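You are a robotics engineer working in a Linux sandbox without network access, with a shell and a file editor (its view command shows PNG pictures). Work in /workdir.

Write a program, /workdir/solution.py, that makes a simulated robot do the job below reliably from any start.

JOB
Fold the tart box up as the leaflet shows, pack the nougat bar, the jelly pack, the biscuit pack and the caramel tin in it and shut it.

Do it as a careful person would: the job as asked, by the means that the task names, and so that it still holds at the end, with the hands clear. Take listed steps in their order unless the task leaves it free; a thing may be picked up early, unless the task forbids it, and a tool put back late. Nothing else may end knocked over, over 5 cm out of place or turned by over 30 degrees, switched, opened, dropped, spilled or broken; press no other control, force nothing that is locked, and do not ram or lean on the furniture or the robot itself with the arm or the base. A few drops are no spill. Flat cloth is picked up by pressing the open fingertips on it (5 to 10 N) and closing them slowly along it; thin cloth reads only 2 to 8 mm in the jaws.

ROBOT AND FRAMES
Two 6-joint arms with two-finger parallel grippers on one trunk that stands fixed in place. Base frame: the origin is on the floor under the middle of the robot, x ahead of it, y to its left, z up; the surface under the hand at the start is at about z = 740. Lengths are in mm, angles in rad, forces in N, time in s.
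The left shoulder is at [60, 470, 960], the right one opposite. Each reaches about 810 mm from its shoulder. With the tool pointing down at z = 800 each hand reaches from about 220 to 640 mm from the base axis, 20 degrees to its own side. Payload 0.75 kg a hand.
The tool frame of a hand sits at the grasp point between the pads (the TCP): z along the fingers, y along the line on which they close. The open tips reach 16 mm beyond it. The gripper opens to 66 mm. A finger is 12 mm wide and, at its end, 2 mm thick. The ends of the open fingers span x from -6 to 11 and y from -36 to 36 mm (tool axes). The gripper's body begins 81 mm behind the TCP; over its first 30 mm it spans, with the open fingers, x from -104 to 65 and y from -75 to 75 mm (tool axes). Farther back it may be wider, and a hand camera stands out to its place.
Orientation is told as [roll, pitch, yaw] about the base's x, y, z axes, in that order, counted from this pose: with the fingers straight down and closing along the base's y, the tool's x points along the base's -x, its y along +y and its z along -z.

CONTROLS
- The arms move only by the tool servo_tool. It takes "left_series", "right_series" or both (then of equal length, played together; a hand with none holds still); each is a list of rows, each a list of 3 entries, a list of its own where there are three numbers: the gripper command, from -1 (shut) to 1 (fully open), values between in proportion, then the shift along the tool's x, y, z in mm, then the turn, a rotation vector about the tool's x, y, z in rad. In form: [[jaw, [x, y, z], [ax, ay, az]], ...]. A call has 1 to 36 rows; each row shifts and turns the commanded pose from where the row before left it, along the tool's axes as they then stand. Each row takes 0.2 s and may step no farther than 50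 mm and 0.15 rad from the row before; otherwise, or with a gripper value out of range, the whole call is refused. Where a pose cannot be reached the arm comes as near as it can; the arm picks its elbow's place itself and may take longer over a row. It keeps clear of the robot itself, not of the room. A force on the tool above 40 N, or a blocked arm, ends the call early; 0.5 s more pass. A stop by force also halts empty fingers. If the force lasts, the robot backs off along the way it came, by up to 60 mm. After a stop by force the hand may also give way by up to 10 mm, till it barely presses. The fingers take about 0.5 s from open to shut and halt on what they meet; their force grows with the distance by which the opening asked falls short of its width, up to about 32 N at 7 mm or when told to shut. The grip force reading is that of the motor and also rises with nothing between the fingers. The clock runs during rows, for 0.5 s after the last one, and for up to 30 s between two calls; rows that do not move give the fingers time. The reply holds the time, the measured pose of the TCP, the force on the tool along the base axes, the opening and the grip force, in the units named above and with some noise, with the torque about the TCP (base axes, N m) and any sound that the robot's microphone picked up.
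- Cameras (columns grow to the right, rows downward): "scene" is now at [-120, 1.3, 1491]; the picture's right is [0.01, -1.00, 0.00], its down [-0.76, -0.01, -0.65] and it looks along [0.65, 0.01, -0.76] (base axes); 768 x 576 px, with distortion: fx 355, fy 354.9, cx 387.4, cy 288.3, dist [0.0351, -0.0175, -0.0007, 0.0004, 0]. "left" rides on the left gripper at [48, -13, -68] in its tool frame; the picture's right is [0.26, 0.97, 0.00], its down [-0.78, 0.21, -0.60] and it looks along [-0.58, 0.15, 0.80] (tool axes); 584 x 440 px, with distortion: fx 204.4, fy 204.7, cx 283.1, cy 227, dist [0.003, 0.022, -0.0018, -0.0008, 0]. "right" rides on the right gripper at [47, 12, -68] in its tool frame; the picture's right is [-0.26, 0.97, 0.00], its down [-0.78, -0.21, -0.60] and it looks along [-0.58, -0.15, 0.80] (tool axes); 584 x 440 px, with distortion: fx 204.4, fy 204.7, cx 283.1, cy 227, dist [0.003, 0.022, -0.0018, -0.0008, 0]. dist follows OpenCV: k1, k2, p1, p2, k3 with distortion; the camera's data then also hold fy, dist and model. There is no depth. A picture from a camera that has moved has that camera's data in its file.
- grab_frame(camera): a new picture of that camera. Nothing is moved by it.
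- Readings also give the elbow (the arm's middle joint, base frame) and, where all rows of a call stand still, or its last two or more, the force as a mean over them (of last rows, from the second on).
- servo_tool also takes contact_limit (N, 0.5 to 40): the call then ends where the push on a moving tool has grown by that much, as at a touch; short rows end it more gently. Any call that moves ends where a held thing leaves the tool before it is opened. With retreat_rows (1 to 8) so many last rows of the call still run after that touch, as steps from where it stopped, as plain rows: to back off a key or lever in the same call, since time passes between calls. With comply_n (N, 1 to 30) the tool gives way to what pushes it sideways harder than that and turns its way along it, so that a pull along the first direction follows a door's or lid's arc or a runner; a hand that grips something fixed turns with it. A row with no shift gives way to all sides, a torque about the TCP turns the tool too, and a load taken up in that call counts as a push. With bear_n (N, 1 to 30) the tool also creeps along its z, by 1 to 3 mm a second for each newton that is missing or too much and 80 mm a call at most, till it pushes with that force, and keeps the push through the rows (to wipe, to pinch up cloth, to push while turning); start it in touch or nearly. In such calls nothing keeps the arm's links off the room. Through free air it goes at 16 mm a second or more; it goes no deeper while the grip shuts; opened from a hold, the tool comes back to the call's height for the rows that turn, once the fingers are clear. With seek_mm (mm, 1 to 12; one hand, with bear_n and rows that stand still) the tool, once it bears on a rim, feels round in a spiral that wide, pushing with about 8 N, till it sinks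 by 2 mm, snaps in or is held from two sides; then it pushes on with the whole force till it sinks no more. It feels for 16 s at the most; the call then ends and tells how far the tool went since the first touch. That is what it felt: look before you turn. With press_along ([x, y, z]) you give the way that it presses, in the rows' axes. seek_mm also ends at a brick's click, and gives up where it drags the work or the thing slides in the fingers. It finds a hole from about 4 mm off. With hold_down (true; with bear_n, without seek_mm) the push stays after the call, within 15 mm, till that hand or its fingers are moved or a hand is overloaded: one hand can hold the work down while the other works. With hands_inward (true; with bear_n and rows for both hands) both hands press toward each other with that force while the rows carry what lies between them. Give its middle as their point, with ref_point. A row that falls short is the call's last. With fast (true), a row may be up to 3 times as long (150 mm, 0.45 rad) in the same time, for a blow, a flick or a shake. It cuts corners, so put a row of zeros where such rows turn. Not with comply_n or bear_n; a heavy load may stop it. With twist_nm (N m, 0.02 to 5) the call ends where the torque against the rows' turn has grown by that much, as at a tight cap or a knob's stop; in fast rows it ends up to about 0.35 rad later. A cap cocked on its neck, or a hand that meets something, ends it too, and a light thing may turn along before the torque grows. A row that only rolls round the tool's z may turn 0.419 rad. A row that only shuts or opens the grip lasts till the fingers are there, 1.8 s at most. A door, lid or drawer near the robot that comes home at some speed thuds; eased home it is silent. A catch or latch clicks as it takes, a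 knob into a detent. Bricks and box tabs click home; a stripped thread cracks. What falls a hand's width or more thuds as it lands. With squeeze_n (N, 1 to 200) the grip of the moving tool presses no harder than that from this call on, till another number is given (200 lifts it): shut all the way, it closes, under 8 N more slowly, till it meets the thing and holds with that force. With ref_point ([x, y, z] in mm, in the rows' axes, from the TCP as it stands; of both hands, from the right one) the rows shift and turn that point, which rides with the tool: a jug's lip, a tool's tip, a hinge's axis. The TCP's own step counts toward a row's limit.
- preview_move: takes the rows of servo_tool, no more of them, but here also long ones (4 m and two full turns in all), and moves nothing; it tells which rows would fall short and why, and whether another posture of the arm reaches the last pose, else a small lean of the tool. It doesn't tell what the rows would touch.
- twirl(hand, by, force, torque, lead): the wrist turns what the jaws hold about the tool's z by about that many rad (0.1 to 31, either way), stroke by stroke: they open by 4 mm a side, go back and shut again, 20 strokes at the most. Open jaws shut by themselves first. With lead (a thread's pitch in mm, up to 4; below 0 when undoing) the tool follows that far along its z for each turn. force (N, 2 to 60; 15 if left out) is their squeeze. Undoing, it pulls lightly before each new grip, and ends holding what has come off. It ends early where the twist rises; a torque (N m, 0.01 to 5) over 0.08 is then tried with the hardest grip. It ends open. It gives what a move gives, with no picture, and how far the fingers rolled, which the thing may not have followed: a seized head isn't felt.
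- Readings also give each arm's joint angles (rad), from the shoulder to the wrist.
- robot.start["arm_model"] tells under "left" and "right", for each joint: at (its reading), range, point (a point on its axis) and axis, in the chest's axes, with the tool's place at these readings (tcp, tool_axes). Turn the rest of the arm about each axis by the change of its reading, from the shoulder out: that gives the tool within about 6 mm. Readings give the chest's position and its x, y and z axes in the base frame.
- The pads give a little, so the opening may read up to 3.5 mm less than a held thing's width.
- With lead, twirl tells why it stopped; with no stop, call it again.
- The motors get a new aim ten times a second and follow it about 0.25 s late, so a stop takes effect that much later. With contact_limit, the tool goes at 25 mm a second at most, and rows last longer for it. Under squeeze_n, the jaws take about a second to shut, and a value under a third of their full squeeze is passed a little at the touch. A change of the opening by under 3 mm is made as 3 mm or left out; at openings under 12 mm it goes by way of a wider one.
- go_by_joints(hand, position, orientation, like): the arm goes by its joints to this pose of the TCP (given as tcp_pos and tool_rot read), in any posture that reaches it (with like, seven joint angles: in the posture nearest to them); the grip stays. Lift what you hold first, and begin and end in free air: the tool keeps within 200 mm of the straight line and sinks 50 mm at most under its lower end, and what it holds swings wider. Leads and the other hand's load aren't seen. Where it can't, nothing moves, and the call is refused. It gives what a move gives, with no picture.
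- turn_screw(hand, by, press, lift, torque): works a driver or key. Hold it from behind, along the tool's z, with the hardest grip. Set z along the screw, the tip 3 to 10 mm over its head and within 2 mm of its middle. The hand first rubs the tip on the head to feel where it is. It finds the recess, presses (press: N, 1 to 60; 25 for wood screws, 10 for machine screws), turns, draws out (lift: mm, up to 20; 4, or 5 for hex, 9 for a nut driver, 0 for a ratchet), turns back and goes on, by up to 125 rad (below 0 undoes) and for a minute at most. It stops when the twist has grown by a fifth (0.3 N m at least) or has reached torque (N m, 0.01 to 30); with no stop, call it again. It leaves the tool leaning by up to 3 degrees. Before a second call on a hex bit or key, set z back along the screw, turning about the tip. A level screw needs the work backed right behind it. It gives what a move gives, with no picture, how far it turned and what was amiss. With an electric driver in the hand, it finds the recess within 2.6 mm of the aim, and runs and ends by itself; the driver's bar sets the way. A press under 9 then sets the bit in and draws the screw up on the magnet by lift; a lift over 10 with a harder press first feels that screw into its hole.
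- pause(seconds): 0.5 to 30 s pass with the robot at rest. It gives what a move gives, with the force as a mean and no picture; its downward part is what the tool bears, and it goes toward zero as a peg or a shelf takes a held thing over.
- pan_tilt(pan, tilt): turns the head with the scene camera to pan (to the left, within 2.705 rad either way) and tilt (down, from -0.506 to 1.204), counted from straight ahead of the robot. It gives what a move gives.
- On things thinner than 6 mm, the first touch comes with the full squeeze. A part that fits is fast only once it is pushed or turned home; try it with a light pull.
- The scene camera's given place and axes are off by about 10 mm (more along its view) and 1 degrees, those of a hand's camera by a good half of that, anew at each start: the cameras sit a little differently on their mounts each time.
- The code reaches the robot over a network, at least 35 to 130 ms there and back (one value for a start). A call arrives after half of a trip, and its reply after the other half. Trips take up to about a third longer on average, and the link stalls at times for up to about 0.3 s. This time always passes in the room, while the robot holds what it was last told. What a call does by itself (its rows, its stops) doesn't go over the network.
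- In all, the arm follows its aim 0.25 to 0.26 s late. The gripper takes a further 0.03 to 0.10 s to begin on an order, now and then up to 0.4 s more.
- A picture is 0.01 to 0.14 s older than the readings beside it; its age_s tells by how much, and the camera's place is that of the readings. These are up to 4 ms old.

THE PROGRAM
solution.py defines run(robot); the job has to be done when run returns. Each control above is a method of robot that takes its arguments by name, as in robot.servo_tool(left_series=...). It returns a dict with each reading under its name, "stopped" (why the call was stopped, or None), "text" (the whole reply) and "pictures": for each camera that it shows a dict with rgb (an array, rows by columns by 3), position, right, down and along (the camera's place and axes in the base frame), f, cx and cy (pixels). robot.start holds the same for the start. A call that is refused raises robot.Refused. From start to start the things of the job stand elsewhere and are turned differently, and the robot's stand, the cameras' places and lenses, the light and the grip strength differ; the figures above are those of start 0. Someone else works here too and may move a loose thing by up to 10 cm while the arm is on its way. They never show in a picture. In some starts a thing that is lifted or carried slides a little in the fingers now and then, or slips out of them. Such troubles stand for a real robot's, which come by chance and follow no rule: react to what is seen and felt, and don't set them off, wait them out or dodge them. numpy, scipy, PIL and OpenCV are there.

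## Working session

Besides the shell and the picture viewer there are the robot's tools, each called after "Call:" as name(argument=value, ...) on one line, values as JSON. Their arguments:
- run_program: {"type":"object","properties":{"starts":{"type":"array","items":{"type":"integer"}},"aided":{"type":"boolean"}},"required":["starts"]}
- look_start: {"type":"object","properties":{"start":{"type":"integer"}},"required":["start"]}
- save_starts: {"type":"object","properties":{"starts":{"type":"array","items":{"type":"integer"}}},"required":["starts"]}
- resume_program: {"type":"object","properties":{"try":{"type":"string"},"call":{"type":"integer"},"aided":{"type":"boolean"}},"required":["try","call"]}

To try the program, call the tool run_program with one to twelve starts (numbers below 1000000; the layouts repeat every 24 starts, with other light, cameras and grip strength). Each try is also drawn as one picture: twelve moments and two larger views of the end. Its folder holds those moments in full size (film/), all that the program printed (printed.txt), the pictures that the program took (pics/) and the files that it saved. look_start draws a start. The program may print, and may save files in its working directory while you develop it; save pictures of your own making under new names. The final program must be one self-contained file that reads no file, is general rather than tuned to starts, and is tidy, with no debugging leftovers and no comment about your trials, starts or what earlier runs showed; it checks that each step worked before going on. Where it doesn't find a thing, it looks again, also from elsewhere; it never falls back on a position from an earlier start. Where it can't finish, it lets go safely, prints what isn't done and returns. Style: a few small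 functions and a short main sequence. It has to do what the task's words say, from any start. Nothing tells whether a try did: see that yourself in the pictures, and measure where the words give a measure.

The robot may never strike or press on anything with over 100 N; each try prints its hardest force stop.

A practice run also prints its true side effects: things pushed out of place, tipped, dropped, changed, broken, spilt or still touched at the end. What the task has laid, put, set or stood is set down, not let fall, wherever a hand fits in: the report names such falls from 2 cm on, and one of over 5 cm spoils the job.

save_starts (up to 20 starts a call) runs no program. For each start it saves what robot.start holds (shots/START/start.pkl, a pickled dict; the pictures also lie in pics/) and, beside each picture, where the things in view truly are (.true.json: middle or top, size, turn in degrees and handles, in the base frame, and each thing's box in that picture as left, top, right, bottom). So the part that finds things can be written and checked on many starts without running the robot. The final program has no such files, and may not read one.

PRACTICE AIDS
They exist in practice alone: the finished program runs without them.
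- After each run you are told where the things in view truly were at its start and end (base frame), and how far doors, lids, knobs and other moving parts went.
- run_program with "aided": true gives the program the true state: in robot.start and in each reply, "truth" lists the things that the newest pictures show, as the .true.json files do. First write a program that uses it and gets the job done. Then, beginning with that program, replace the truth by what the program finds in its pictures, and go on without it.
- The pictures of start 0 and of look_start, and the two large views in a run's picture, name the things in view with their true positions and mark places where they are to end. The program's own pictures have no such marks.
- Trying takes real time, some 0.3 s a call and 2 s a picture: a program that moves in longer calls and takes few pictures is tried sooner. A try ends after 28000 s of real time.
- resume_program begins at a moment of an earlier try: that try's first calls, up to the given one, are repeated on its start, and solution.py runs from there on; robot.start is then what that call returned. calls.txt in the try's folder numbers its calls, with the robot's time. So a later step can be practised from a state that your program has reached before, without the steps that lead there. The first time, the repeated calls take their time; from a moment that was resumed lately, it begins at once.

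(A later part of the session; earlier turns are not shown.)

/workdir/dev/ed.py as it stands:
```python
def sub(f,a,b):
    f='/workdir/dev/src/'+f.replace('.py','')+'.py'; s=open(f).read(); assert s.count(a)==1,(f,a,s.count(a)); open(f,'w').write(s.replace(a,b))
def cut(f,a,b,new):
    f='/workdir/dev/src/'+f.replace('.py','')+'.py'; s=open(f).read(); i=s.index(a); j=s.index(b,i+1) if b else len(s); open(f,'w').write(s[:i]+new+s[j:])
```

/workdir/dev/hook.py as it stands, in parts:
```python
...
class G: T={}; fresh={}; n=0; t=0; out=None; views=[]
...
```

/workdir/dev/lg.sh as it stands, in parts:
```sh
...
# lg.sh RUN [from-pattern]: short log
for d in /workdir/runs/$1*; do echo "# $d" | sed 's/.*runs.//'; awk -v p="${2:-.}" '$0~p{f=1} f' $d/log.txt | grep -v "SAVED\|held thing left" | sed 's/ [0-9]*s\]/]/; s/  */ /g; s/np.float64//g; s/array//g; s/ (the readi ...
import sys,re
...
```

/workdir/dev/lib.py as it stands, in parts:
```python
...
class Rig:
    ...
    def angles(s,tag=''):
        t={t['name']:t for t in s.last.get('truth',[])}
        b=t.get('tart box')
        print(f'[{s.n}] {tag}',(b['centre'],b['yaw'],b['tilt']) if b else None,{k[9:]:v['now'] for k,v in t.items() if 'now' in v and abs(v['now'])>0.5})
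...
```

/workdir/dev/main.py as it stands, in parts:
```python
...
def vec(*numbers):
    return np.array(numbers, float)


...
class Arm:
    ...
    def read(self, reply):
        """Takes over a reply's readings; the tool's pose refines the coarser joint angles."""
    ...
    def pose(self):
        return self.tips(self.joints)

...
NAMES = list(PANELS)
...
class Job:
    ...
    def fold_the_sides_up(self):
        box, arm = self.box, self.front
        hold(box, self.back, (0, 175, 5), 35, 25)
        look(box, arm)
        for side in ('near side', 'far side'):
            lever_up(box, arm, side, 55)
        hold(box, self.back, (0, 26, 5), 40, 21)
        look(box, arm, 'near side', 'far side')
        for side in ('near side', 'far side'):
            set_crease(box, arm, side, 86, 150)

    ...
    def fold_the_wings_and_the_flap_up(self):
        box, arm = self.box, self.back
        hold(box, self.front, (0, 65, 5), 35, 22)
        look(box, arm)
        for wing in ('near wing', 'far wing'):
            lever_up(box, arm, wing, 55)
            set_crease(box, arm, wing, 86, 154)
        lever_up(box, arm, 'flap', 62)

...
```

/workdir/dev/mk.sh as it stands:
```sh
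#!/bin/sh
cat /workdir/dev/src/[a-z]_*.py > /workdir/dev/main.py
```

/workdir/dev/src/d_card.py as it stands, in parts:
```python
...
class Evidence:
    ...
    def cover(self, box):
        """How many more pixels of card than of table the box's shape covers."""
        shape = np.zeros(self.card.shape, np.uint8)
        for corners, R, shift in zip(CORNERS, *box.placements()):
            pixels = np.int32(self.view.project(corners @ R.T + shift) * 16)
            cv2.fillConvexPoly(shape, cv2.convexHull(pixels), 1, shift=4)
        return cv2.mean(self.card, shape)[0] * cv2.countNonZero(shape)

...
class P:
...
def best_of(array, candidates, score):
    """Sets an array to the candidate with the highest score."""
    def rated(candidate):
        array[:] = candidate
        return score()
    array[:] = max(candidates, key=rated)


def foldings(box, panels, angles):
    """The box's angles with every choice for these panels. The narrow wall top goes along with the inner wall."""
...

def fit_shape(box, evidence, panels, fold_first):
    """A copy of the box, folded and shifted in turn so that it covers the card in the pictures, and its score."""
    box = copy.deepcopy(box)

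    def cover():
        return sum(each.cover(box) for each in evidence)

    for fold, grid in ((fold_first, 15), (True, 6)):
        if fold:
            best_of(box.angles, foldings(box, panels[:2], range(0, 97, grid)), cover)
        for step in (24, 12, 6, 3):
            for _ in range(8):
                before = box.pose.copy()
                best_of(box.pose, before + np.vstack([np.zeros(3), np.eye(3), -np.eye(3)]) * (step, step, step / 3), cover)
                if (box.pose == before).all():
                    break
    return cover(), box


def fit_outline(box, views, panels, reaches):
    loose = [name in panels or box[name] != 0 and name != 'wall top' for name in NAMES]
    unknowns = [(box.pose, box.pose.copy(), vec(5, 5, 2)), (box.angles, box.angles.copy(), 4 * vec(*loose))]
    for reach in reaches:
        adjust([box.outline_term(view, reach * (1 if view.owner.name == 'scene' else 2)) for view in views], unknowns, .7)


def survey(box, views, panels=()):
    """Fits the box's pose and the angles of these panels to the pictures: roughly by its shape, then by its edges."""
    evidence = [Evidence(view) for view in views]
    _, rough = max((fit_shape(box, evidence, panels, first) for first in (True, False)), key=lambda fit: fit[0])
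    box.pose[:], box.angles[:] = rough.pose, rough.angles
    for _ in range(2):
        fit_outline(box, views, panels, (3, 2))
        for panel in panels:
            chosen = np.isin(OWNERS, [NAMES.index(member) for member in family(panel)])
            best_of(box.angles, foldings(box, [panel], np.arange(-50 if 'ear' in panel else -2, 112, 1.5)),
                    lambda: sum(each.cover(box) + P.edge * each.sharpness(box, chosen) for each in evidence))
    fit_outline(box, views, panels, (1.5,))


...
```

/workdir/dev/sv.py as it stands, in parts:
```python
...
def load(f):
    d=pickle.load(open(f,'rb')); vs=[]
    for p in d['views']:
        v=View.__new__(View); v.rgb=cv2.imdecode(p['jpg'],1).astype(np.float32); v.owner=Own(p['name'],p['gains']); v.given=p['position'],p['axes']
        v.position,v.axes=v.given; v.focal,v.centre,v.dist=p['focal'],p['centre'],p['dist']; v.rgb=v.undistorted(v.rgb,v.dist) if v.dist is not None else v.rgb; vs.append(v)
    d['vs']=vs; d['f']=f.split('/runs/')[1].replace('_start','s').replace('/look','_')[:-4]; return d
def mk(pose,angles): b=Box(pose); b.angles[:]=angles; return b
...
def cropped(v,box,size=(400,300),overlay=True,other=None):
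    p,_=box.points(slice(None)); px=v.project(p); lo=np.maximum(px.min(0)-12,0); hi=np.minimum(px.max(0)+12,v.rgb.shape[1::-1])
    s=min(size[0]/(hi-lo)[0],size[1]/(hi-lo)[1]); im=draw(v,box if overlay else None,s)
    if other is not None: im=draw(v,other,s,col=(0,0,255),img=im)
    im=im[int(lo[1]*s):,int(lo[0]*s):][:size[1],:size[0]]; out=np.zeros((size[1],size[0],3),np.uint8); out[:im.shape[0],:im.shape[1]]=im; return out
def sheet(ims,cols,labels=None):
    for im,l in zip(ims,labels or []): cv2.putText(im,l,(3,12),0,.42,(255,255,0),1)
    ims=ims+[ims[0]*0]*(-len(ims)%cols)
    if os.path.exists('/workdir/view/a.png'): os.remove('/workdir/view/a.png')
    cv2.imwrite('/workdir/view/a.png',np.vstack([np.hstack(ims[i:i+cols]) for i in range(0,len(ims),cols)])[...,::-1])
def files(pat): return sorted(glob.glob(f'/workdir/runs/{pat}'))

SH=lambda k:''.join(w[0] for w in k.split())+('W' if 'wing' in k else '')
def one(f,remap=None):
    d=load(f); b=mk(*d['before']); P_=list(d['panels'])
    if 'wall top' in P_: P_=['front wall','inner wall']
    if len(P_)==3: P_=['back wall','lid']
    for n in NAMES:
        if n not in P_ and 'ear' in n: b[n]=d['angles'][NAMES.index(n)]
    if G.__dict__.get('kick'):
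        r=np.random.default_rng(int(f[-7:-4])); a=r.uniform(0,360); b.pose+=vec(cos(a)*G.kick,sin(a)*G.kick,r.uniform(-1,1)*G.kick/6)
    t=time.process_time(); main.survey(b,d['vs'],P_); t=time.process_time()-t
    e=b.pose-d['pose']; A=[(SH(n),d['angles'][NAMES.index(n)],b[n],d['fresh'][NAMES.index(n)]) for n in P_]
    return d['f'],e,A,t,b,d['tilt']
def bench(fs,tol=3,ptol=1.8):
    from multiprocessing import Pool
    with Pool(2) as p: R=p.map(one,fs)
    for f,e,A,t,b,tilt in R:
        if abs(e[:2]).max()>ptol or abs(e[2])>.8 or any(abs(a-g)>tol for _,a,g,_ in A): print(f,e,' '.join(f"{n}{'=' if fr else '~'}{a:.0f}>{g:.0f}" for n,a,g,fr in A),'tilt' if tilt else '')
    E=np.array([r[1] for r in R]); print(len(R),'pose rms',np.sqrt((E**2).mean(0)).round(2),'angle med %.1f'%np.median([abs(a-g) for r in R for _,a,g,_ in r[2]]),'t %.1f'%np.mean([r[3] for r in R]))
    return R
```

```bash
cd /workdir/dev; python3 - <<'E'
from sv import *
import collections
for run in sorted({os.path.dirname(f) for f in files('*/look*.pkl')}):
    fs=sorted(glob.glob(run+'/look*.pkl'))
    if len(fs)<12: continue
    last={}; out=[]
    for f in fs:
        try: T=pickle.loads(pickle.load(open(f,'rb'))['state'])[2]
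        except Exception as e: continue
        for k in ('tart box','jelly pack','nougat bar','biscuit pack','caramel tin'):
            if k in T:
                c=vec(*T[k]['centre'][:2])
                if k in last and np.linalg.norm(c-last[k])>20: out.append(f"{f[-7:-4]} {k[:5]} {np.linalg.norm(c-last[k]):.0f}")
                last[k]=c
    print(run[-12:],len(fs),out)
E
cd ..; grep -h -i -E "gone|someone|moved" runs/*/log.txt runs/*/printed.txt 2>/dev/null | cut -c1-120 | sort | uniq -c | sort -rn | head; grep -E "find|slide|blank" runs/105_start[235]/log.txt | sed 's/runs.105_//; s/np.float64//g; s/array//g; s/  */ /g' | cut -c1-130 | head -50
```

```text
s/083_start0 16 []
s/084_start0 15 []
s/084_start5 15 []
s/085_start0 19 []
s/085_start5 14 []
s/087_start0 19 []
s/090_start0 15 ['506 jelly 576', '506 nouga 574', '506 biscu 335', '506 caram 264']
/094_start19 13 []
s/094_start2 17 ['277 tart  28', '287 tart  59', '295 tart  63', '295 biscu 26']
/099_start19 26 []
s/105_start2 49 ['502 jelly 334', '517 nouga 367', '532 biscu 426', '547 caram 515']
s/105_start3 48 ['507 jelly 498', '522 nouga 390', '537 biscu 326', '552 caram 288']
s/105_start5 41 ['452 jelly 281', '467 nouga 265', '482 biscu 523', '497 caram 479']
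s/105_start7 23 ['371 tart  61']
      1 [616 1086s] PRINT Trying again to pack the caramel tin: the caramel tin is gone
      1 [612 1078s] PRINT Trying again to pack the caramel tin: the caramel tin is gone
      1 [608 1070s] PRINT Trying again to pack the caramel tin: the caramel tin is gone
      1 [604 1062s] PRINT Trying again to pack the caramel tin: the caramel tin is gone
start2/log.txt:[0 0s] == find_the_blank
start2/log.txt:[38 68s] slide jelly pack [517.5 411. 112. ] [490. 450.]
start2/log.txt:[48 81s] slide nougat bar [341. 447. 64.] [370. 485.]
start2/log.txt:[58 90s] slide biscuit pack [ 441.5 -290.5 72. ] [ 430. -380.]
start2/log.txt:[68 102s] slide caramel tin [ 546.5 -436. 0. ] [ 490. -485.]
start2/log.txt:[85 136s] blank [422.6 89.4 264.7]
start2/log.txt:[93 158s] blank [421.3 86.2 267.3]
start2/log.txt:[490 934s] find jelly pack left 0.88 [492. 445. 112.] true (([491.3, 445.6, 111.2]), 749.0, 0)
start2/log.txt:[500 950s] find jelly pack left 0.93 [377.1 129.6 84. ] true (([375.7, 132.1, 86.2]), 752.0, 0)
start2/log.txt:[505 957s] find nougat bar left 0.79 [379. 485. 76.] true (([ 379.2, 482.1, -105.8]), 749.0, 0)
start2/log.txt:[515 977s] find nougat bar left 0.84 [430.8 117. 84. ] true (([429.8, 118.3, 85.2]), 752.0, 0)
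start2/log.txt:[520 985s] find biscuit pack right 0.78 [ 434.5 -376. 64. ] true (([ 432.9, -375.7, -116.8]), 749.0, 0)
start2/log.txt:[530 1002s] find biscuit pack right 0.83 [370. 48.7 88. ] true (([369.1, 45. , -93.8]), 752.0, 0)
start2/log.txt:[535 1009s] find caramel tin right 0.59 [ 493. -481.5 0. ] true (([ 491.3, -477.4, 102.2]), 749.0, 0)
start2/log.txt:[545 1027s] find caramel tin right 0.25 [434.7 29.4 0. ] true (([ 446.1, 35.4, -169.8]), 752.0, 0)
start3/log.txt:[0 0s] == find_the_blank
start3/log.txt:[38 69s] slide jelly pack [635. 121.5 112. ] [490. 450.]
start3/log.txt:[48 86s] slide biscuit pack [ 345.5 -394.5 112. ] [ 370. -450.]
start3/log.txt:[58 96s] slide biscuit pack [ 296.5 -438.5 116. ] [ 370. -450.]
start3/log.txt:[68 105s] slide caramel tin [ 661.5 -320. 0. ] [ 490. -415.]
start3/log.txt:[85 140s] blank [433.8 -82.7 99.3]
start3/log.txt:[93 162s] blank [431.3 -85.9 96.3]
start3/log.txt:[101 184s] blank [417. -84.5 93.2]
start3/log.txt:[109 206s] blank [419.4 -86.6 90.9]
start3/log.txt:[495 958s] find jelly pack left 0.78 [492. 445. 136.] true (([490.3, 446.1, 134.1]), 749.0, 0)
start3/log.txt:[505 974s] find jelly pack left 0.83 [373.5 -41.9 92. ] true (([371.8, -38. , 94.1]), 752.0, 0)
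start3/log.txt:[510 982s] find nougat bar left 0.90 [425. 347.5 132. ] true (([423.4, 349.1, -45.9]), 749.0, 0)
start3/log.txt:[520 998s] find nougat bar left 0.82 [425.4 -46. 96. ] true (([424.8, -40.9, -85.9]), 752.0, 0)
start3/log.txt:[525 1006s] find biscuit pack right 0.87 [ 369. -451. 112.] true (([ 369.2, -449. , 110.1]), 749.0, 0)
start3/log.txt:[535 1027s] find biscuit pack right 0.85 [ 373. -121.7 96. ] true (([ 371.8, -123. , -87.9]), 752.0, 0)
start3/log.txt:[540 1034s] find caramel tin right 0.80 [ 485.5 -413.5 0. ] true (([ 483.1, -411.9, -91.9]), 749.0, 0)
start3/log.txt:[550 1052s] find caramel tin right 0.61 [ 447.1 -121.9 0. ] true (([ 448.8, -125.9, -5.9]), 752.0, 0)
start5/log.txt:[0 0s] == find_the_blank
start5/log.txt:[38 65s] slide jelly pack [501.5 256. 0. ] [490. 380.]
start5/log.txt:[48 80s] slide nougat bar [321.5 269.5 56. ] [370. 380.]
start5/log.txt:[65 114s] blank [418.1 86.3 272.2]
start5/log.txt:[440 841s] find jelly pack left 0.80 [492. 377. 16.] true (([490.7, 375.2, 19.2]), 749.0, 0)
start5/log.txt:[450 858s] find jelly pack left 0.90 [373.9 118.1 92. ] true (([373.1, 119.8, -86.8]), 752.0, 0)
start5/log.txt:[455 868s] find nougat bar left 0.84 [374.5 375.5 76. ] true (([ 375.7, 377.8, -102.8]), 749.0, 0)
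start5/log.txt:[465 884s] find nougat bar left 0.87 [428. 116.3 92. ] true (([428.1, 118.1, -88.8]), 752.0, 0)
start5/log.txt:[470 890s] find biscuit pack right 0.81 [ 500. -471. 176.] true (([ 499.7, -470. , -2.8]), 749.0, 0)
start5/log.txt:[480 908s] find biscuit pack right 0.82 [373.2 41.1 92. ] true (([370.9, 36.9, 90.2]), 752.0, 0)
start5/log.txt:[485 915s] find caramel tin right 0.74 [ 338.5 -441.5 0. ] true (([ 338.1, -441.7, 124.2]), 749.0, 0)
start5/log.txt:[495 933s] find caramel tin right 0.18 None true (([ 448.7, 24.8, -151.8]), 752.0, 0)
start5/log.txt:[498 938s] find caramel tin scene 0.17 None true (([ 448.7, 24.8, -151.8]), 752.0, 0)
start5/log.txt:[501 946s] find caramel tin left 0.33 [449. 22. 0.] true (([ 448.7, 24.8, -151.8]), 752.0, 0)
start5/log.txt:[503 950s] find caramel tin left 0.48 [451.5 23. 0. ] true (([ 448.7, 24.8, -151.8]), 752.0, 0)
start5/log.txt:[506 954s] find caramel tin scene 0.17 None true (([ 448.7, 24.8, -151.8]), 752.0, 0)
start5/log.txt:[509 963s] find caramel tin left 0.35 [449. 21. 0.] true (([ 448.7, 24.8, -151.8]), 752.0, 0)
start5/log.txt:[511 967s] find caramel tin left 0.54 [451. 23.5 0. ] true (([ 448.7, 24.8, -151.8]), 752.0, 0)
```

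```bash
cd /workdir/dev; python3 - <<'E'
from ed import *
cut('d_card','def fit_shape(','def fit_outline(','''def fit_shape(box, evidence, panels):
    """Folds and shifts the box in turn so that it covers the card in the pictures. Where nothing has been folded,
    nobody may have held it, and it is searched for all around."""
    def shift(step, count, pictures):
        before, moves = box.pose.copy(), sorted(range(-count, count + 1), key=abs)
        best_of(box.pose, before + vec(*itertools.product(moves, moves, moves[:3])) * (step, step, step / 2.5),
                lambda: sum(each.cover(box) for each in pictures))
        return (box.pose != before).any()

    if not panels:
        shift(25, 4, evidence[:1])
    for grid, steps in ((15, (14, 7)), (6, (7, 3))):
        best_of(box.angles, foldings(box, panels[:2], range(0, 97, grid)), lambda: sum(each.cover(box) for each in evidence))
        for step in steps:
            for _ in range(4):
                if not shift(step, 1, evidence):
                    break


''')
cut('d_card',"    _, rough = max(","    for _ in range(2):\n        fit_outline","    fit_shape(box, evidence, panels)\n")
E
sh mk.sh; export OMP_NUM_THREADS=1 OPENBLAS_NUM_THREADS=1; cat > t7.py <<'E'
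from sv import *
cv2.setNumThreads(1)
D={f:pickle.load(open(f,'rb')) for f in files('105_start*/look*.pkl')}
fs=[f for f,d in D.items() if not(len(d['panels'])==1 and d['panels'][0] in ('far side','far wing') and 10<d['angles'][NAMES.index(d['panels'][0])]<60)]
f0=[f for f,d in D.items() if not d['panels']]; del D
bench(fs,4,2.3); G.kick=100; bench(f0,20,3); G.kick=20; bench(fs[::3],8,3)
E
time python3 t7.py
```

```text
105s2_162 [-0.2  0.5 -0. ] ns~33>38 
105s2_356 [ 0.4 -0.4 -0.3] fw=90>88 iw=86>97 
105s2_568 [ 0.2 -1.7 -0.1] bw~-0>12 l=-1>0 
105s2_581 [ 0.3 -1.1  0.1] bw~-0>13 l=-1>1 
105s2_594 [-0.1 -1.4 -0. ] bw~-0>7 l=-2>3 
105s2_601 [ 1.6 -1.3  0. ] l~-2>11 bw=10>-0 
105s2_620 [-7.1 -0.   0.8] bw=90>86 l=61>62 
105s2_640 [-1.3 -0.3 -1. ] l=92>90 bw=88>89 
105s3_355 [ 0.6  0.5 -0.3] fw=90>88 iw=105>86 
105s3_381 [-0.7  0.4 -0.2] nwW~22>26 
105s3_573 [ 0.4 -1.3  0.2] bw~-0>12 l=-1>1 
105s3_586 [2.  1.7 0.2] bw~-0>2 l=-1>17 
105s3_599 [ 2.7 -1.9  0.9] bw~-0>2 l=-2>11 
105s3_606 [1.6 0.2 0.4] l~-2>11 bw=10>-0 
105s3_625 [-6.5 -0.9  0.3] bw=90>84 l=60>66 
105s3_645 [-0.4 -1.8  0.3] l=92>96 bw=88>83 
105s5_301 [-0.2  0.   0.6] fw=90>90 iw=107>94 
105s7_340 [ 2.5 -0.6  0.2] fw=51>49 iw=63>61 
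105s7_352 [-1.1 -1.4 -0. ] fw=51>49 iw=61>57 
105s7_371 [-3.2 44.1 -0.9] fw=14>86 iw=43>62 
147 pose rms [1.2 3.7 0.3] angle med 1.4 t 1.1
29 pose rms [0.8 1.1 0.3] angle med nan t 0.4
105s2_344 [ -1.3 -14.1   0.3] fw=90>51 iw=99>63 
105s2_555 [ 0.1 13.9 -0.2] f=77>49 
105s2_594 [-1.6  6.5  0.8] bw~-0>2 l=-2>5 
105s3_236 [ 4.3 -0.7  0.7] ns=76>67 fs=70>81 
105s3_355 [-0.2 16.4 -0.4] fw=90>48 iw=105>62 
105s3_573 [1.4 1.6 0.4] bw~-0>-0 l=-1>16 
105s5_434 [-0.6 13.4 -0.1] f=76>50 
105s7_340 [  1.7 -14.5   0.6] fw=51>32 iw=63>61 
49 pose rms [1.1 4.8 0.3] angle med 1.6 t 1.2
numpy/_core/fromnumeric.py:3860: RuntimeWarning: Mean of empty slice.
  return _methods._mean(a, axis=axis, dtype=dtype,
numpy/_core/_methods.py:144: RuntimeWarning: invalid value encountered in scalar divide
  ret = ret.dtype.type(ret / rcount)

real	2m9.008s
user	3m53.358s
sys	0m0.675s
```

```bash
cd /workdir/dev; python3 - <<'E'
from ed import *
cut('d_card','def fit_shape(','def fit_outline(','''def fit_shape(box, evidence, panels, fold_first):
    """A copy of the box, folded and shifted in turn so that it covers the card in the pictures, and its score.
    Where nothing has been folded, nobody may have held it, and it is searched for all around."""
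    def cover():
        return 4 * evidence[0].cover(box) + sum(each.cover(box) for each in evidence[1:])

    def shift(step, count, score):
        before, moves = box.pose.copy(), sorted(range(-count, count + 1), key=abs)
        best_of(box.pose, before + vec(*itertools.product(moves, moves, moves[:3])) * (step, step, step / 2.5), score)
        return (box.pose != before).any()

    box = copy.deepcopy(box)
    if fold_first:
        best_of(box.angles, foldings(box, panels[:2], range(0, 97, 12)), cover)
    else:
        shift(*(12, 3) if panels else (25, 4), lambda: evidence[0].cover(box))
    for step in (12, 6, 3):
        for _ in range(3):
            if not shift(step, 1, lambda: evidence[0].cover(box)):
                break
    best_of(box.angles, foldings(box, panels[:2], range(0, 97, 6)), cover)
    return cover(), box


''')
sub('d_card',"    fit_shape(box, evidence, panels)\n","""    _, rough = max((fit_shape(box, evidence, panels, first) for first in (True, False)), key=lambda fit: fit[0])
    box.pose[:], box.angles[:] = rough.pose, rough.angles
""")
s=open('sv.py').read()
s=s.replace("    t=time.process_time(); main","    if P_==['back wall','lid'] and d['angles'][NAMES.index('lid')]>40: d['vs']=d['vs'][:1]\n    t=time.process_time(); main").replace("[abs(a-g) for r in R for _,a,g,_ in r[2]]","[0]+[abs(a-g) for r in R for _,a,g,_ in r[2]]")
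open('sv.py','w').write(s)
E
sh mk.sh; export OMP_NUM_THREADS=1 OPENBLAS_NUM_THREADS=1; time python3 t7.py
```

```text
105s2_356 [-0.5 -0.3 -0.1] fw=90>88 iw=86>97 
105s2_550 [-2.2 -2.5  0.4]  
105s2_568 [-0.  -1.7 -0. ] bw~-0>12 l=-1>0 
105s2_581 [-2.1 -3.3  0.7] bw~-0>3 l=-1>14 
105s2_594 [-1.3 -2.   0.3] bw~-0>3 l=-2>7 
105s2_601 [-0.5 -3.4  0.4] l~-2>11 bw=10>-1 
105s2_620 [ 0.7 -1.  -2.3] bw=90>96 l=61>56 
105s2_640 [-3.6  2.1 -0.1] l=92>92 bw=88>83 
105s2_647 [-2.8  2.4 -0.1] l=92>92 bw=88>83 
105s3_355 [ 0.6  0.5 -0.3] fw=90>88 iw=105>86 
105s3_361 [ 0.   0.4 -0.5] fw=89>88 iw=90>103 
105s3_381 [-0.8  0.4 -0.3] nwW~22>26 
105s3_573 [ 0.4 -1.3  0.2] bw~-0>12 l=-1>1 
105s3_586 [-0.2 -0.3 -0.3] bw~-0>8 l=-1>9 
105s3_599 [ 2.7 -1.9  0.9] bw~-0>2 l=-2>11 
105s3_625 [-0.7  0.   3.3] bw=90>91 l=60>60 
105s3_645 [-0.4 -1.8  0.3] l=92>96 bw=88>83 
105s3_652 [ 1.3 -4.3 -1.5] l=92>96 bw=88>84 
105s5_301 [-0.2  0.   0.6] fw=90>90 iw=107>94 
105s7_304 [-2.   0.1  0.4] ns=78>78 fs=78>74 
105s7_340 [ 2.3 -0.6  0.2] fw=51>49 iw=63>61 
105s7_352 [ 2.4 -0.6 -0.9] fw=51>49 iw=61>61 
105s7_371 [-0.8 -1.7 -0. ] fw=14>16 iw=43>48 
147 pose rms [0.9 1.  0.4] angle med 1.3 t 1.3
29 pose rms [0.9 1.  0.3] angle med 0.0 t 0.5
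105s2_173 [ 6.6 -0.8 -1.5] ns~71>53 
105s2_594 [-3.7 -1.9  1.6] bw~-0>-1 l=-2>11 
105s2_620 [ 1.2 -1.8 -3.5] bw=90>97 l=61>55 
105s3_355 [ 0.6  0.5 -0.3] fw=90>88 iw=105>86 
105s3_573 [ 0.7 -1.1  0.2] bw~-0>12 l=-1>1 
105s3_645 [-8.4 -6.5 -3.1] l=92>94 bw=88>76 
49 pose rms [1.9 1.2 0.8] angle med 1.4 t 1.3
real	2m28.957s
user	4m24.858s
sys	0m0.519s
```

```bash
cd /workdir/dev; export OMP_NUM_THREADS=1; python3 - <<'E'
from sv import *
ims=[];L=[]
for f in ('2/look620','3/look625','2/look647','3/look652'):
    fn='/workdir/runs/105_start'+f+'.pkl'; d=load(fn); r=one(fn); t=mk(d['pose'],d['angles']); print(f,d['pose']-d['before'][0],d['angles'].round(),d['tilt']); print(r[4].angles.round())
    for v in d['vs']: ims.append(cropped(v,t,(400,330),other=r[4])); L.append(d['f'])
sheet(ims,4,L); print([SH(n) for n in NAMES])
E
```

```text
2/look620 [2. 4. 1.] [ 0. 90. 93. 86.  0. 90. 61. 78. 90. 90. 90. 91. 91. 90. 92. 92.] 0
[ 0. 89. 77. 86.  0. 96. 56. 72. 90. 90. 90. 91. 91. 90. 92. 92.]
3/look625 [ 1. -3. -1.] [ 0. 89. 89. 90.  0. 90. 60. 78. 89. 90. 91. 91. 89. 90. 93. 96.] 0
[ 0. 89. 83. 90.  0. 91. 60. 66. 89. 90. 91. 91. 89. 90. 93. 96.]
2/look647 [0. 0. 0.] [ 0. 90. 93. 86.  0. 88. 92. 88. 90. 90. 89. 91. 91. 90. 90. 91.] 0
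[ 0. 90. 77. 86.  0. 83. 92. 88. 90. 90. 89. 91. 91. 90. 90. 91.]
3/look652 [0. 0. 0.] [ 0. 89. 89. 90.  0. 88. 92. 88. 90. 90. 90. 91. 90. 90. 90. 95.] 0
[ 0. 89. 83. 90.  0. 84. 96. 88. 90. 90. 90. 91. 90. 90. 90. 95.]
['b', 'fw', 'wt', 'iw', 't', 'bw', 'l', 'f', 'ns', 'nfe', 'nbe', 'nwW', 'fs', 'ffe', 'fbe', 'fwW']
```

View /workdir/view/a.png

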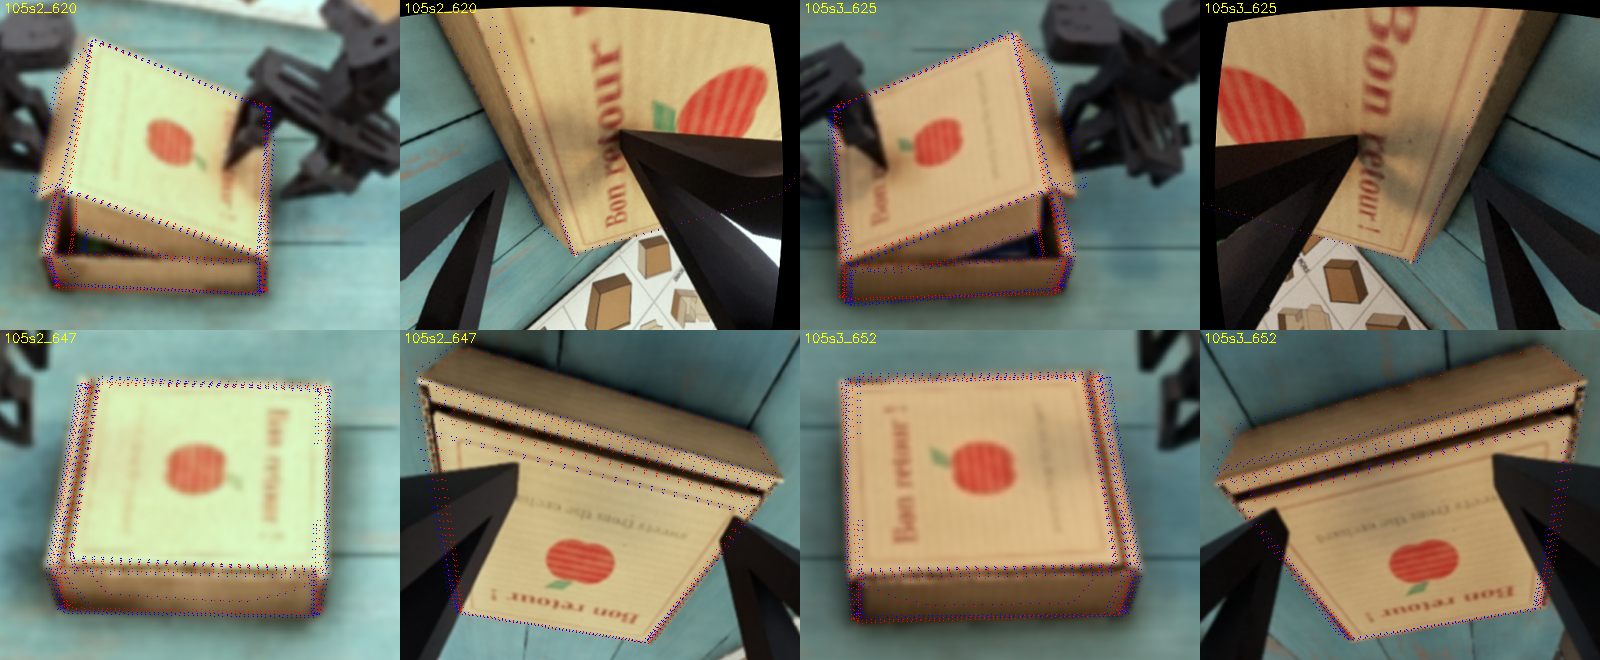

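```bash
cd /workdir/dev; wc -l src/*.py; cat src/a_base.py src/b_arm.py
```

```text
   58 src/a_base.py
  263 src/b_arm.py
  139 src/c_see.py
  235 src/d_card.py
   69 src/e_cal.py
   46 src/f_things.py
  310 src/g_moves.py
  174 src/h_pack.py
  124 src/z_main.py
 1418 total
"""Folds a tart box from its flat blank, packs four things in it and shuts it.

Lengths are in mm, forces in N and angles in degrees; joint angles are in rad.
The box's own axes are X (across it, away from the robot), Y (from the front wall towards the lid) and Z (up).
"""
import contextlib
import copy
import itertools
import re

import cv2
import numpy as np
from scipy.ndimage import map_coordinates
from scipy.spatial.transform import Rotation

TABLE = 740.
UP = np.array([0., 0., 1.])
LEVEL = np.array([1., 1., 0.])
NO_LOAD = np.zeros(6)


class Failed(Exception):
    """A move or a step did not work."""


def vec(*numbers):
    return np.array(numbers, float)


def unit(v):
    return v / np.linalg.norm(v, axis=-1, keepdims=True)


def cos(degrees):
    return np.cos(np.radians(degrees))


def sin(degrees):
    return np.sin(np.radians(degrees))


def spin(rotation_vector):
    return Rotation.from_rotvec(rotation_vector).as_matrix()


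def turn_between(old, new):
    """Rotation vector, along the old axes, that turns them into the new ones."""
    return Rotation.from_matrix(old.T @ new).as_rotvec()


def attitude(along, across, housing):
    """Tool axes: fingers along one way, closing across another, the camera's housing towards the third."""
    z = unit(along)
    y = unit(across - z * (across @ z))
    x = np.cross(y, z)
    return np.column_stack([x, y, z] if x @ housing < 0 else [-x, -y, z])


# ---------------------------------------------------------------- the robot

TIP = vec(3.9, 0, 15.5)                          # between the fingertips, in the tool frame
WRIST = 215.                                     # from the fingertips back to the wrist's centre
MOVING = [0, 1, 3, 4, 5, 6]                      # the joints that an arm really has
STIFFNESS = vec(150, 265, 230, 40, 110, 40)      # N m per rad
DOWNWARD = np.diag([-1., 1., -1.])


class Arm:
    """A soft arm. Poses are those of the fingertips; a waypoint is (position, axes, opening, load)."""

    def __init__(self, rig, name, start):
        model, chest = start['arm_model'][name], vec(*start['chest position'])
        self.rig, self.name = rig, name
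        self.model_joints = np.array(model['at'])[MOVING]
        self.model_pose = vec(*model['tcp']) + chest, Rotation.from_matrix(np.array(model['tool_axes']).T).as_matrix()
        self.pivots, self.axes = np.array(model['point'])[MOVING] + chest, unit(np.array(model['axis'])[MOVING])
        self.limits = np.array(model['range'])[MOVING].T + [[.02], [-.02]]
        self.shoulder = self.pivots[1]
        self.side = np.sign(self.shoulder[1])
        self.errors = np.zeros(12)               # of the joint readings, then of the camera's place and axes
        self.gains = np.ones(3)                  # of the camera's colours
        self.heading = np.zeros(6)               # the way each joint moved last
        self.read(start)
        self.restart(unsure=False)
        self.opening, self.carrying = self.width, False
        (p, R), camera = self.reading, View(start['pictures'][name], self)
        self.mount = (camera.position - p) @ R, R.T @ camera.axes

    def chain(self, joints):
        """The TCP's position and axes, its Jacobian and the joints' pivots."""
        R, shift, pivots, axes = np.eye(3), np.zeros(3), [], []
        for axis, pivot, turn in zip(self.axes, self.pivots, spin(self.axes * (joints - self.model_joints)[:, None])):
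            pivots.append(R @ pivot + shift)
            axes.append(R @ axis)
            shift, R = shift + R @ (pivot - turn @ pivot), R @ turn
        p, pivots, axes = R @ self.model_pose[0] + shift, np.array(pivots), np.array(axes)
        return p, R @ self.model_pose[1], np.vstack([np.cross(axes, p - pivots).T, axes.T]), pivots

    def read(self, reply):
        """Takes over a reply's readings; the tool's pose refines the coarser joint angles."""
        self.reading = (vec(*reply[self.name + '_tcp_pos']),
                        Rotation.from_euler('xyz', reply[self.name + '_tool_rot']).as_matrix() @ DOWNWARD)
        self.width, self.grip, self.force = (reply[self.name + k] for k in ('_grip_width', '_grasp_force', '_wrist_force'))
        joints, weight = np.array(reply[self.name + '_joint angles'])[MOVING], np.repeat([10., 2500.], 3)
        p, R, J, _ = self.chain(joints)
        J, miss = J * weight[:, None], np.r_[self.reading[0] - p, R @ turn_between(R, self.reading[1])] * weight
        self.joints = joints + np.linalg.solve(J.T @ J + np.eye(6) * 2000 ** 2, J.T @ miss)

    def restart(self, unsure):
        self.command, self.aim, self.load, self.unsure = self.reading, self.joints.copy(), NO_LOAD, unsure
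        self.pinning = False

    def tips(self, joints):
        p, R, _, _ = self.chain(joints + self.errors[:6])
        return p + R @ TIP, R

    @property
    def pose(self):
        return self.tips(self.joints)

    @property
    def goal(self):
        return self.tips(self.aim)

    def camera(self, view=None):
        """The hand camera's true place and axes, for a view or else in the tool frame."""
        p, R = self.chain(view.joints + self.errors[:6])[:2] if view else (np.zeros(3), np.eye(3))
        return p + R @ (self.mount[0] + self.errors[6:9]), R @ spin(self.errors[9:]) @ self.mount[1]

    def solve(self, p, R, joints):
        """Joint readings for a pose, searched from the given ones; None where it is out of reach."""
        weight = np.repeat([1., 200.], 3)
        for _ in range(80):
            now, axes, J, _ = self.chain(joints + self.errors[:6])
            J, miss = J * weight[:, None], np.r_[p - R @ TIP - now, axes @ turn_between(axes, R)] * weight
            if abs(miss).max() < .02:
                break
            step = np.linalg.solve(J.T @ J + 4 * np.eye(6), J.T @ miss)
            joints = np.clip(joints + step * min(1, .3 / abs(step).max()), *self.limits)
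        return joints if np.linalg.norm(miss) < 2 else None

    def posture(self, p, R):
        """Joint readings for a pose with the elbow up and the wrist bent downward."""
        x, y, _ = p - R[:, 2] * WRIST - self.shoulder
        for roll in (0, -2.2, 2.2):
            joints = self.solve(p, R, vec(-np.arctan2(y, x), .5, 1.3, 0, 1.1, roll))
            if joints is not None:
                return joints
        raise Failed(f'the {self.name} hand cannot reach {np.round(p)}')

    def lead(self, joints, load):
        """How far the command has to lie beyond these joint angles, for friction, sag and the load on the tips."""
        p, R, J, pivots = self.chain(joints)

        def lever(joint, point):
            return -np.cross(J[3:, joint], point - pivots[joint])[2] / 500

        upper = vec(lever(1, pivots[2]), lever(1, pivots[4]), lever(1, p))
        lower = vec(lever(2, pivots[4]), lever(2, p))
        sag = vec(-.6, upper @ (6.2, 23.4, 2.2) - 16.6, lower @ (-33.4, 6.3) + 11.5,
                  23 * lever(3, p) + 1.6, 8 * lever(4, p) + 3, -2)
        friction = vec(2.7, 10.5 + 4.4 * upper.sum(), np.clip(15 - 6.7 * lower.sum(), 5, 10), 3.3, 3.9, 3.4)
        wrench = np.r_[load[:3], load[3:] + np.cross(R @ TIP, load[:3])]
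        return (friction * self.heading - sag + J.T @ wrench / STIFFNESS) / 1000

    def line(self, waypoints, step=30, angle=6):
        """A path of (joints, opening, load) along straight lines; what a waypoint leaves out stays as it is."""
        (p, R), joints, opening, load, path = self.goal, self.aim, self.opening, self.load, []
        for waypoint in waypoints:
            P, Q, opening, new_load = [old if new is None else new
                                       for old, new in zip((p, R, opening, load), (*waypoint, None, None, None, None))]
            new_load, turn = np.r_[new_load, np.zeros(6 - len(new_load))], turn_between(R, Q)
            sizes = np.linalg.norm([(P - p) / step, np.degrees(turn) / angle, (new_load - load)[:3] / 5], axis=1)
            for part in np.linspace(0, 1, int(max(sizes) - 1e-3) + 2)[1:]:
                joints = self.solve(p + (P - p) * part, R @ spin(turn * part), joints)
                if joints is None:
                    raise Failed(f'the {self.name} hand cannot reach {np.round(P)}')
                path.append((joints, opening, load + (new_load - load) * part))
            p, R, load = P, Q, new_load
        return path

    def swing(self, p, R, opening):
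        """A path by the joints through free air, whose height changes evenly."""
        end, path = self.posture(p, R), []
        count = int(max(abs(end - self.aim) / vec(.07, .07, .08, .12, .12, .13))) + 2
        for joints, height in zip(np.linspace(self.aim, end, count)[1:], np.linspace(self.goal[0][2], p[2], count)[1:]):
            now, axes = self.tips(joints)
            level = self.solve(vec(*now[:2], height), axes, joints)
            path.append((joints if level is None or abs(level - joints).max() > .4 else level, opening, NO_LOAD))
        return path

    def rows(self, path):
        """The rows for servo_tool, each with the number of the path's step that it belongs to."""
        (p, R), resting, rows = self.command, self.joints, []
        for number, (joints, opening, load) in enumerate(path):
            moves = abs(joints - resting) > .002
            self.heading = np.where(moves, np.sign(joints - resting), self.heading)
            resting = np.where(moves, joints, resting)
            P, Q, _, _ = self.chain(joints + self.lead(joints, load))
            turn, jaw = turn_between(R, Q), float(np.clip(opening / 33 - 1, -1, 1))
            count = int(max(np.linalg.norm(P - p) / 49, np.linalg.norm(turn) / .148)) + 1
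            for _ in range(count):
                rows.append((number, [jaw, ((P - p) @ R / count).tolist(), (turn / count).tolist()]))
                R = R @ spin(turn / count)
            p, R, self.aim, self.opening, self.load = P, Q, joints, opening, load
        self.command = p, R
        return rows

    def go(self, *waypoints, step=30, angle=6, **options):
        self.rig.play({self: self.line(waypoints, step, angle)}, **options)

    def rise(self, height=90):
        p, self.pinning = self.goal[0], False
        if p[2] < TABLE + height - 5:
            self.go((None, None, None, NO_LOAD), (vec(*p[:2], TABLE + height),))

    def back_out(self):
        """Sets down what it carries, lets go, and withdraws along the fingers or else upward."""
        if self.carrying and self.width > 15:
            with contextlib.suppress(Failed):
                self.go((vec(*self.goal[0][:2], TABLE + 8), None, 0), contact_limit=10)
        (p, R), self.carrying = self.goal, False
        if p[2] < TABLE + 85:
            self.go((None, None, min(66, self.width + 12), NO_LOAD), (), squeeze_n=200)
            if self.solve(p - R[:, 2] * 45, R, self.aim) is not None:
                self.go((p - R[:, 2] * 45,), step=15)
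            self.rise()

    def find_command(self):
        """After a stop the commanded pose is only roughly known; rocking every joint to and fro shows it."""
        rocked = np.clip(self.aim + .05 * np.sign(self.chain(self.aim)[2][2] + 1e-6), *self.limits)
        for weight, joints in ((1, rocked), (.5, self.aim)):
            self.rig.play({self: [(joints, self.opening, NO_LOAD)] * 3})
            (p, R), (P, Q) = self.command, self.chain(self.joints + self.lead(self.joints, NO_LOAD))[:2]
            self.command = p + (P - p) * weight, R @ spin(turn_between(R, Q) * weight)
        self.unsure = False

    def travel(self, p, R, opening, height=90):
        """Rises, then swings to a pose above p."""
        self.rise(height)
        if self.unsure:
            self.find_command()
        self.rig.play({self: self.swing(vec(*p[:2], max(p[2], TABLE + height)), R, opening)})

    def pointer(self, p, lean=0, away=None):
        """Axes for poking at p: the wrist leans 'away' or to the shoulder, at least as far as the reach asks."""
        home = (self.shoulder - p) * LEVEL
        away = unit(home) if away is None else away
        while np.linalg.norm(home - away * WRIST * sin(lean)) > 555 and (lean < 47 or away @ unit(home) < .999):
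            lean, away = (lean + 1, away) if lean < 47 else (lean, unit(away + unit(home) * .04))
        return attitude(-away * sin(lean) - UP * cos(lean), np.cross(UP, away), UP - away)

    def park(self):
        p = vec(290, self.side * 520, 930)
        if np.linalg.norm(self.goal[0] - p) > 15:
            self.travel(p, self.pointer(p), 66)


class Head:
    """The scene camera, with the errors of its given place and axes."""
    name, joints = 'scene', None

    def __init__(self):
        self.errors, self.gains = np.zeros(6), np.ones(3)

    def camera(self, view):
        return view.given[0] + self.errors[:3], spin(self.errors[3:]) @ view.given[1]


class Rig:
    """The robot's two arms and its head."""

    def __init__(self, robot):
        self.robot, self.head, self.clicks = robot, Head(), 0
        self.anchor = None                       # the hand that is to hold the box down, with its place and force
        self.arms = Arm(self, 'left', robot.start), Arm(self, 'right', robot.start)

    def call(self, control, **arguments):
        try:
            reply = getattr(self.robot, control)(**arguments)
        except self.robot.Refused as refusal:
            raise Failed(f'{control} was refused: {refusal}')
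        if 'left_tcp_pos' in reply:
            for arm in self.arms:
                arm.read(reply)
        self.clicks += sum(line.count('click') for line in reply['text'].splitlines() if 'heard' in line)
        return reply

    def play(self, paths, **options):
        """Runs a path for one arm or for both."""
        rows = {arm: arm.rows(path) for arm, path in paths.items()}
        length = max(map(len, rows.values()))
        for series in rows.values():
            number, (jaw, _, _) = series[-1]
            series += [(number, [jaw, [0, 0, 0], [0, 0, 0]])] * (length - len(series))
        for first in range(0, length, 36):
            reply = self.call('servo_tool', **options, **{
                arm.name + '_series': [row for _, row in series[first:first + 36]] for arm, series in rows.items()})
            if reply['stopped'] or 'out of reach' in reply['text']:
                for arm in self.arms:
                    if arm in rows or f'({arm.name} hand)' in reply['text']:
                        arm.restart(unsure=True)
                if 'left the tool' not in reply['text']:
                    raise Failed(reply['stopped'] or 'a pose was out of reach')
                reached = first + int(re.search(r'in row (\d+)', reply['text'])[1]) - 1
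                return self.play({arm: paths[arm][rows[arm][reached][0]:] for arm in rows}, **options)

    def park(self):
        """Takes both hands out of the head's sight of the table."""
        self.anchor = None
        for arm in sorted(self.arms, key=lambda arm: arm.pinning):
            arm.park()

    def wait(self, seconds):
        self.call('pause', seconds=seconds)

    def view(self, owner):
        """A new picture from the head or from a hand."""
        return View(self.call('grab_frame', camera=owner.name)['pictures'][owner.name], owner).placed()
```

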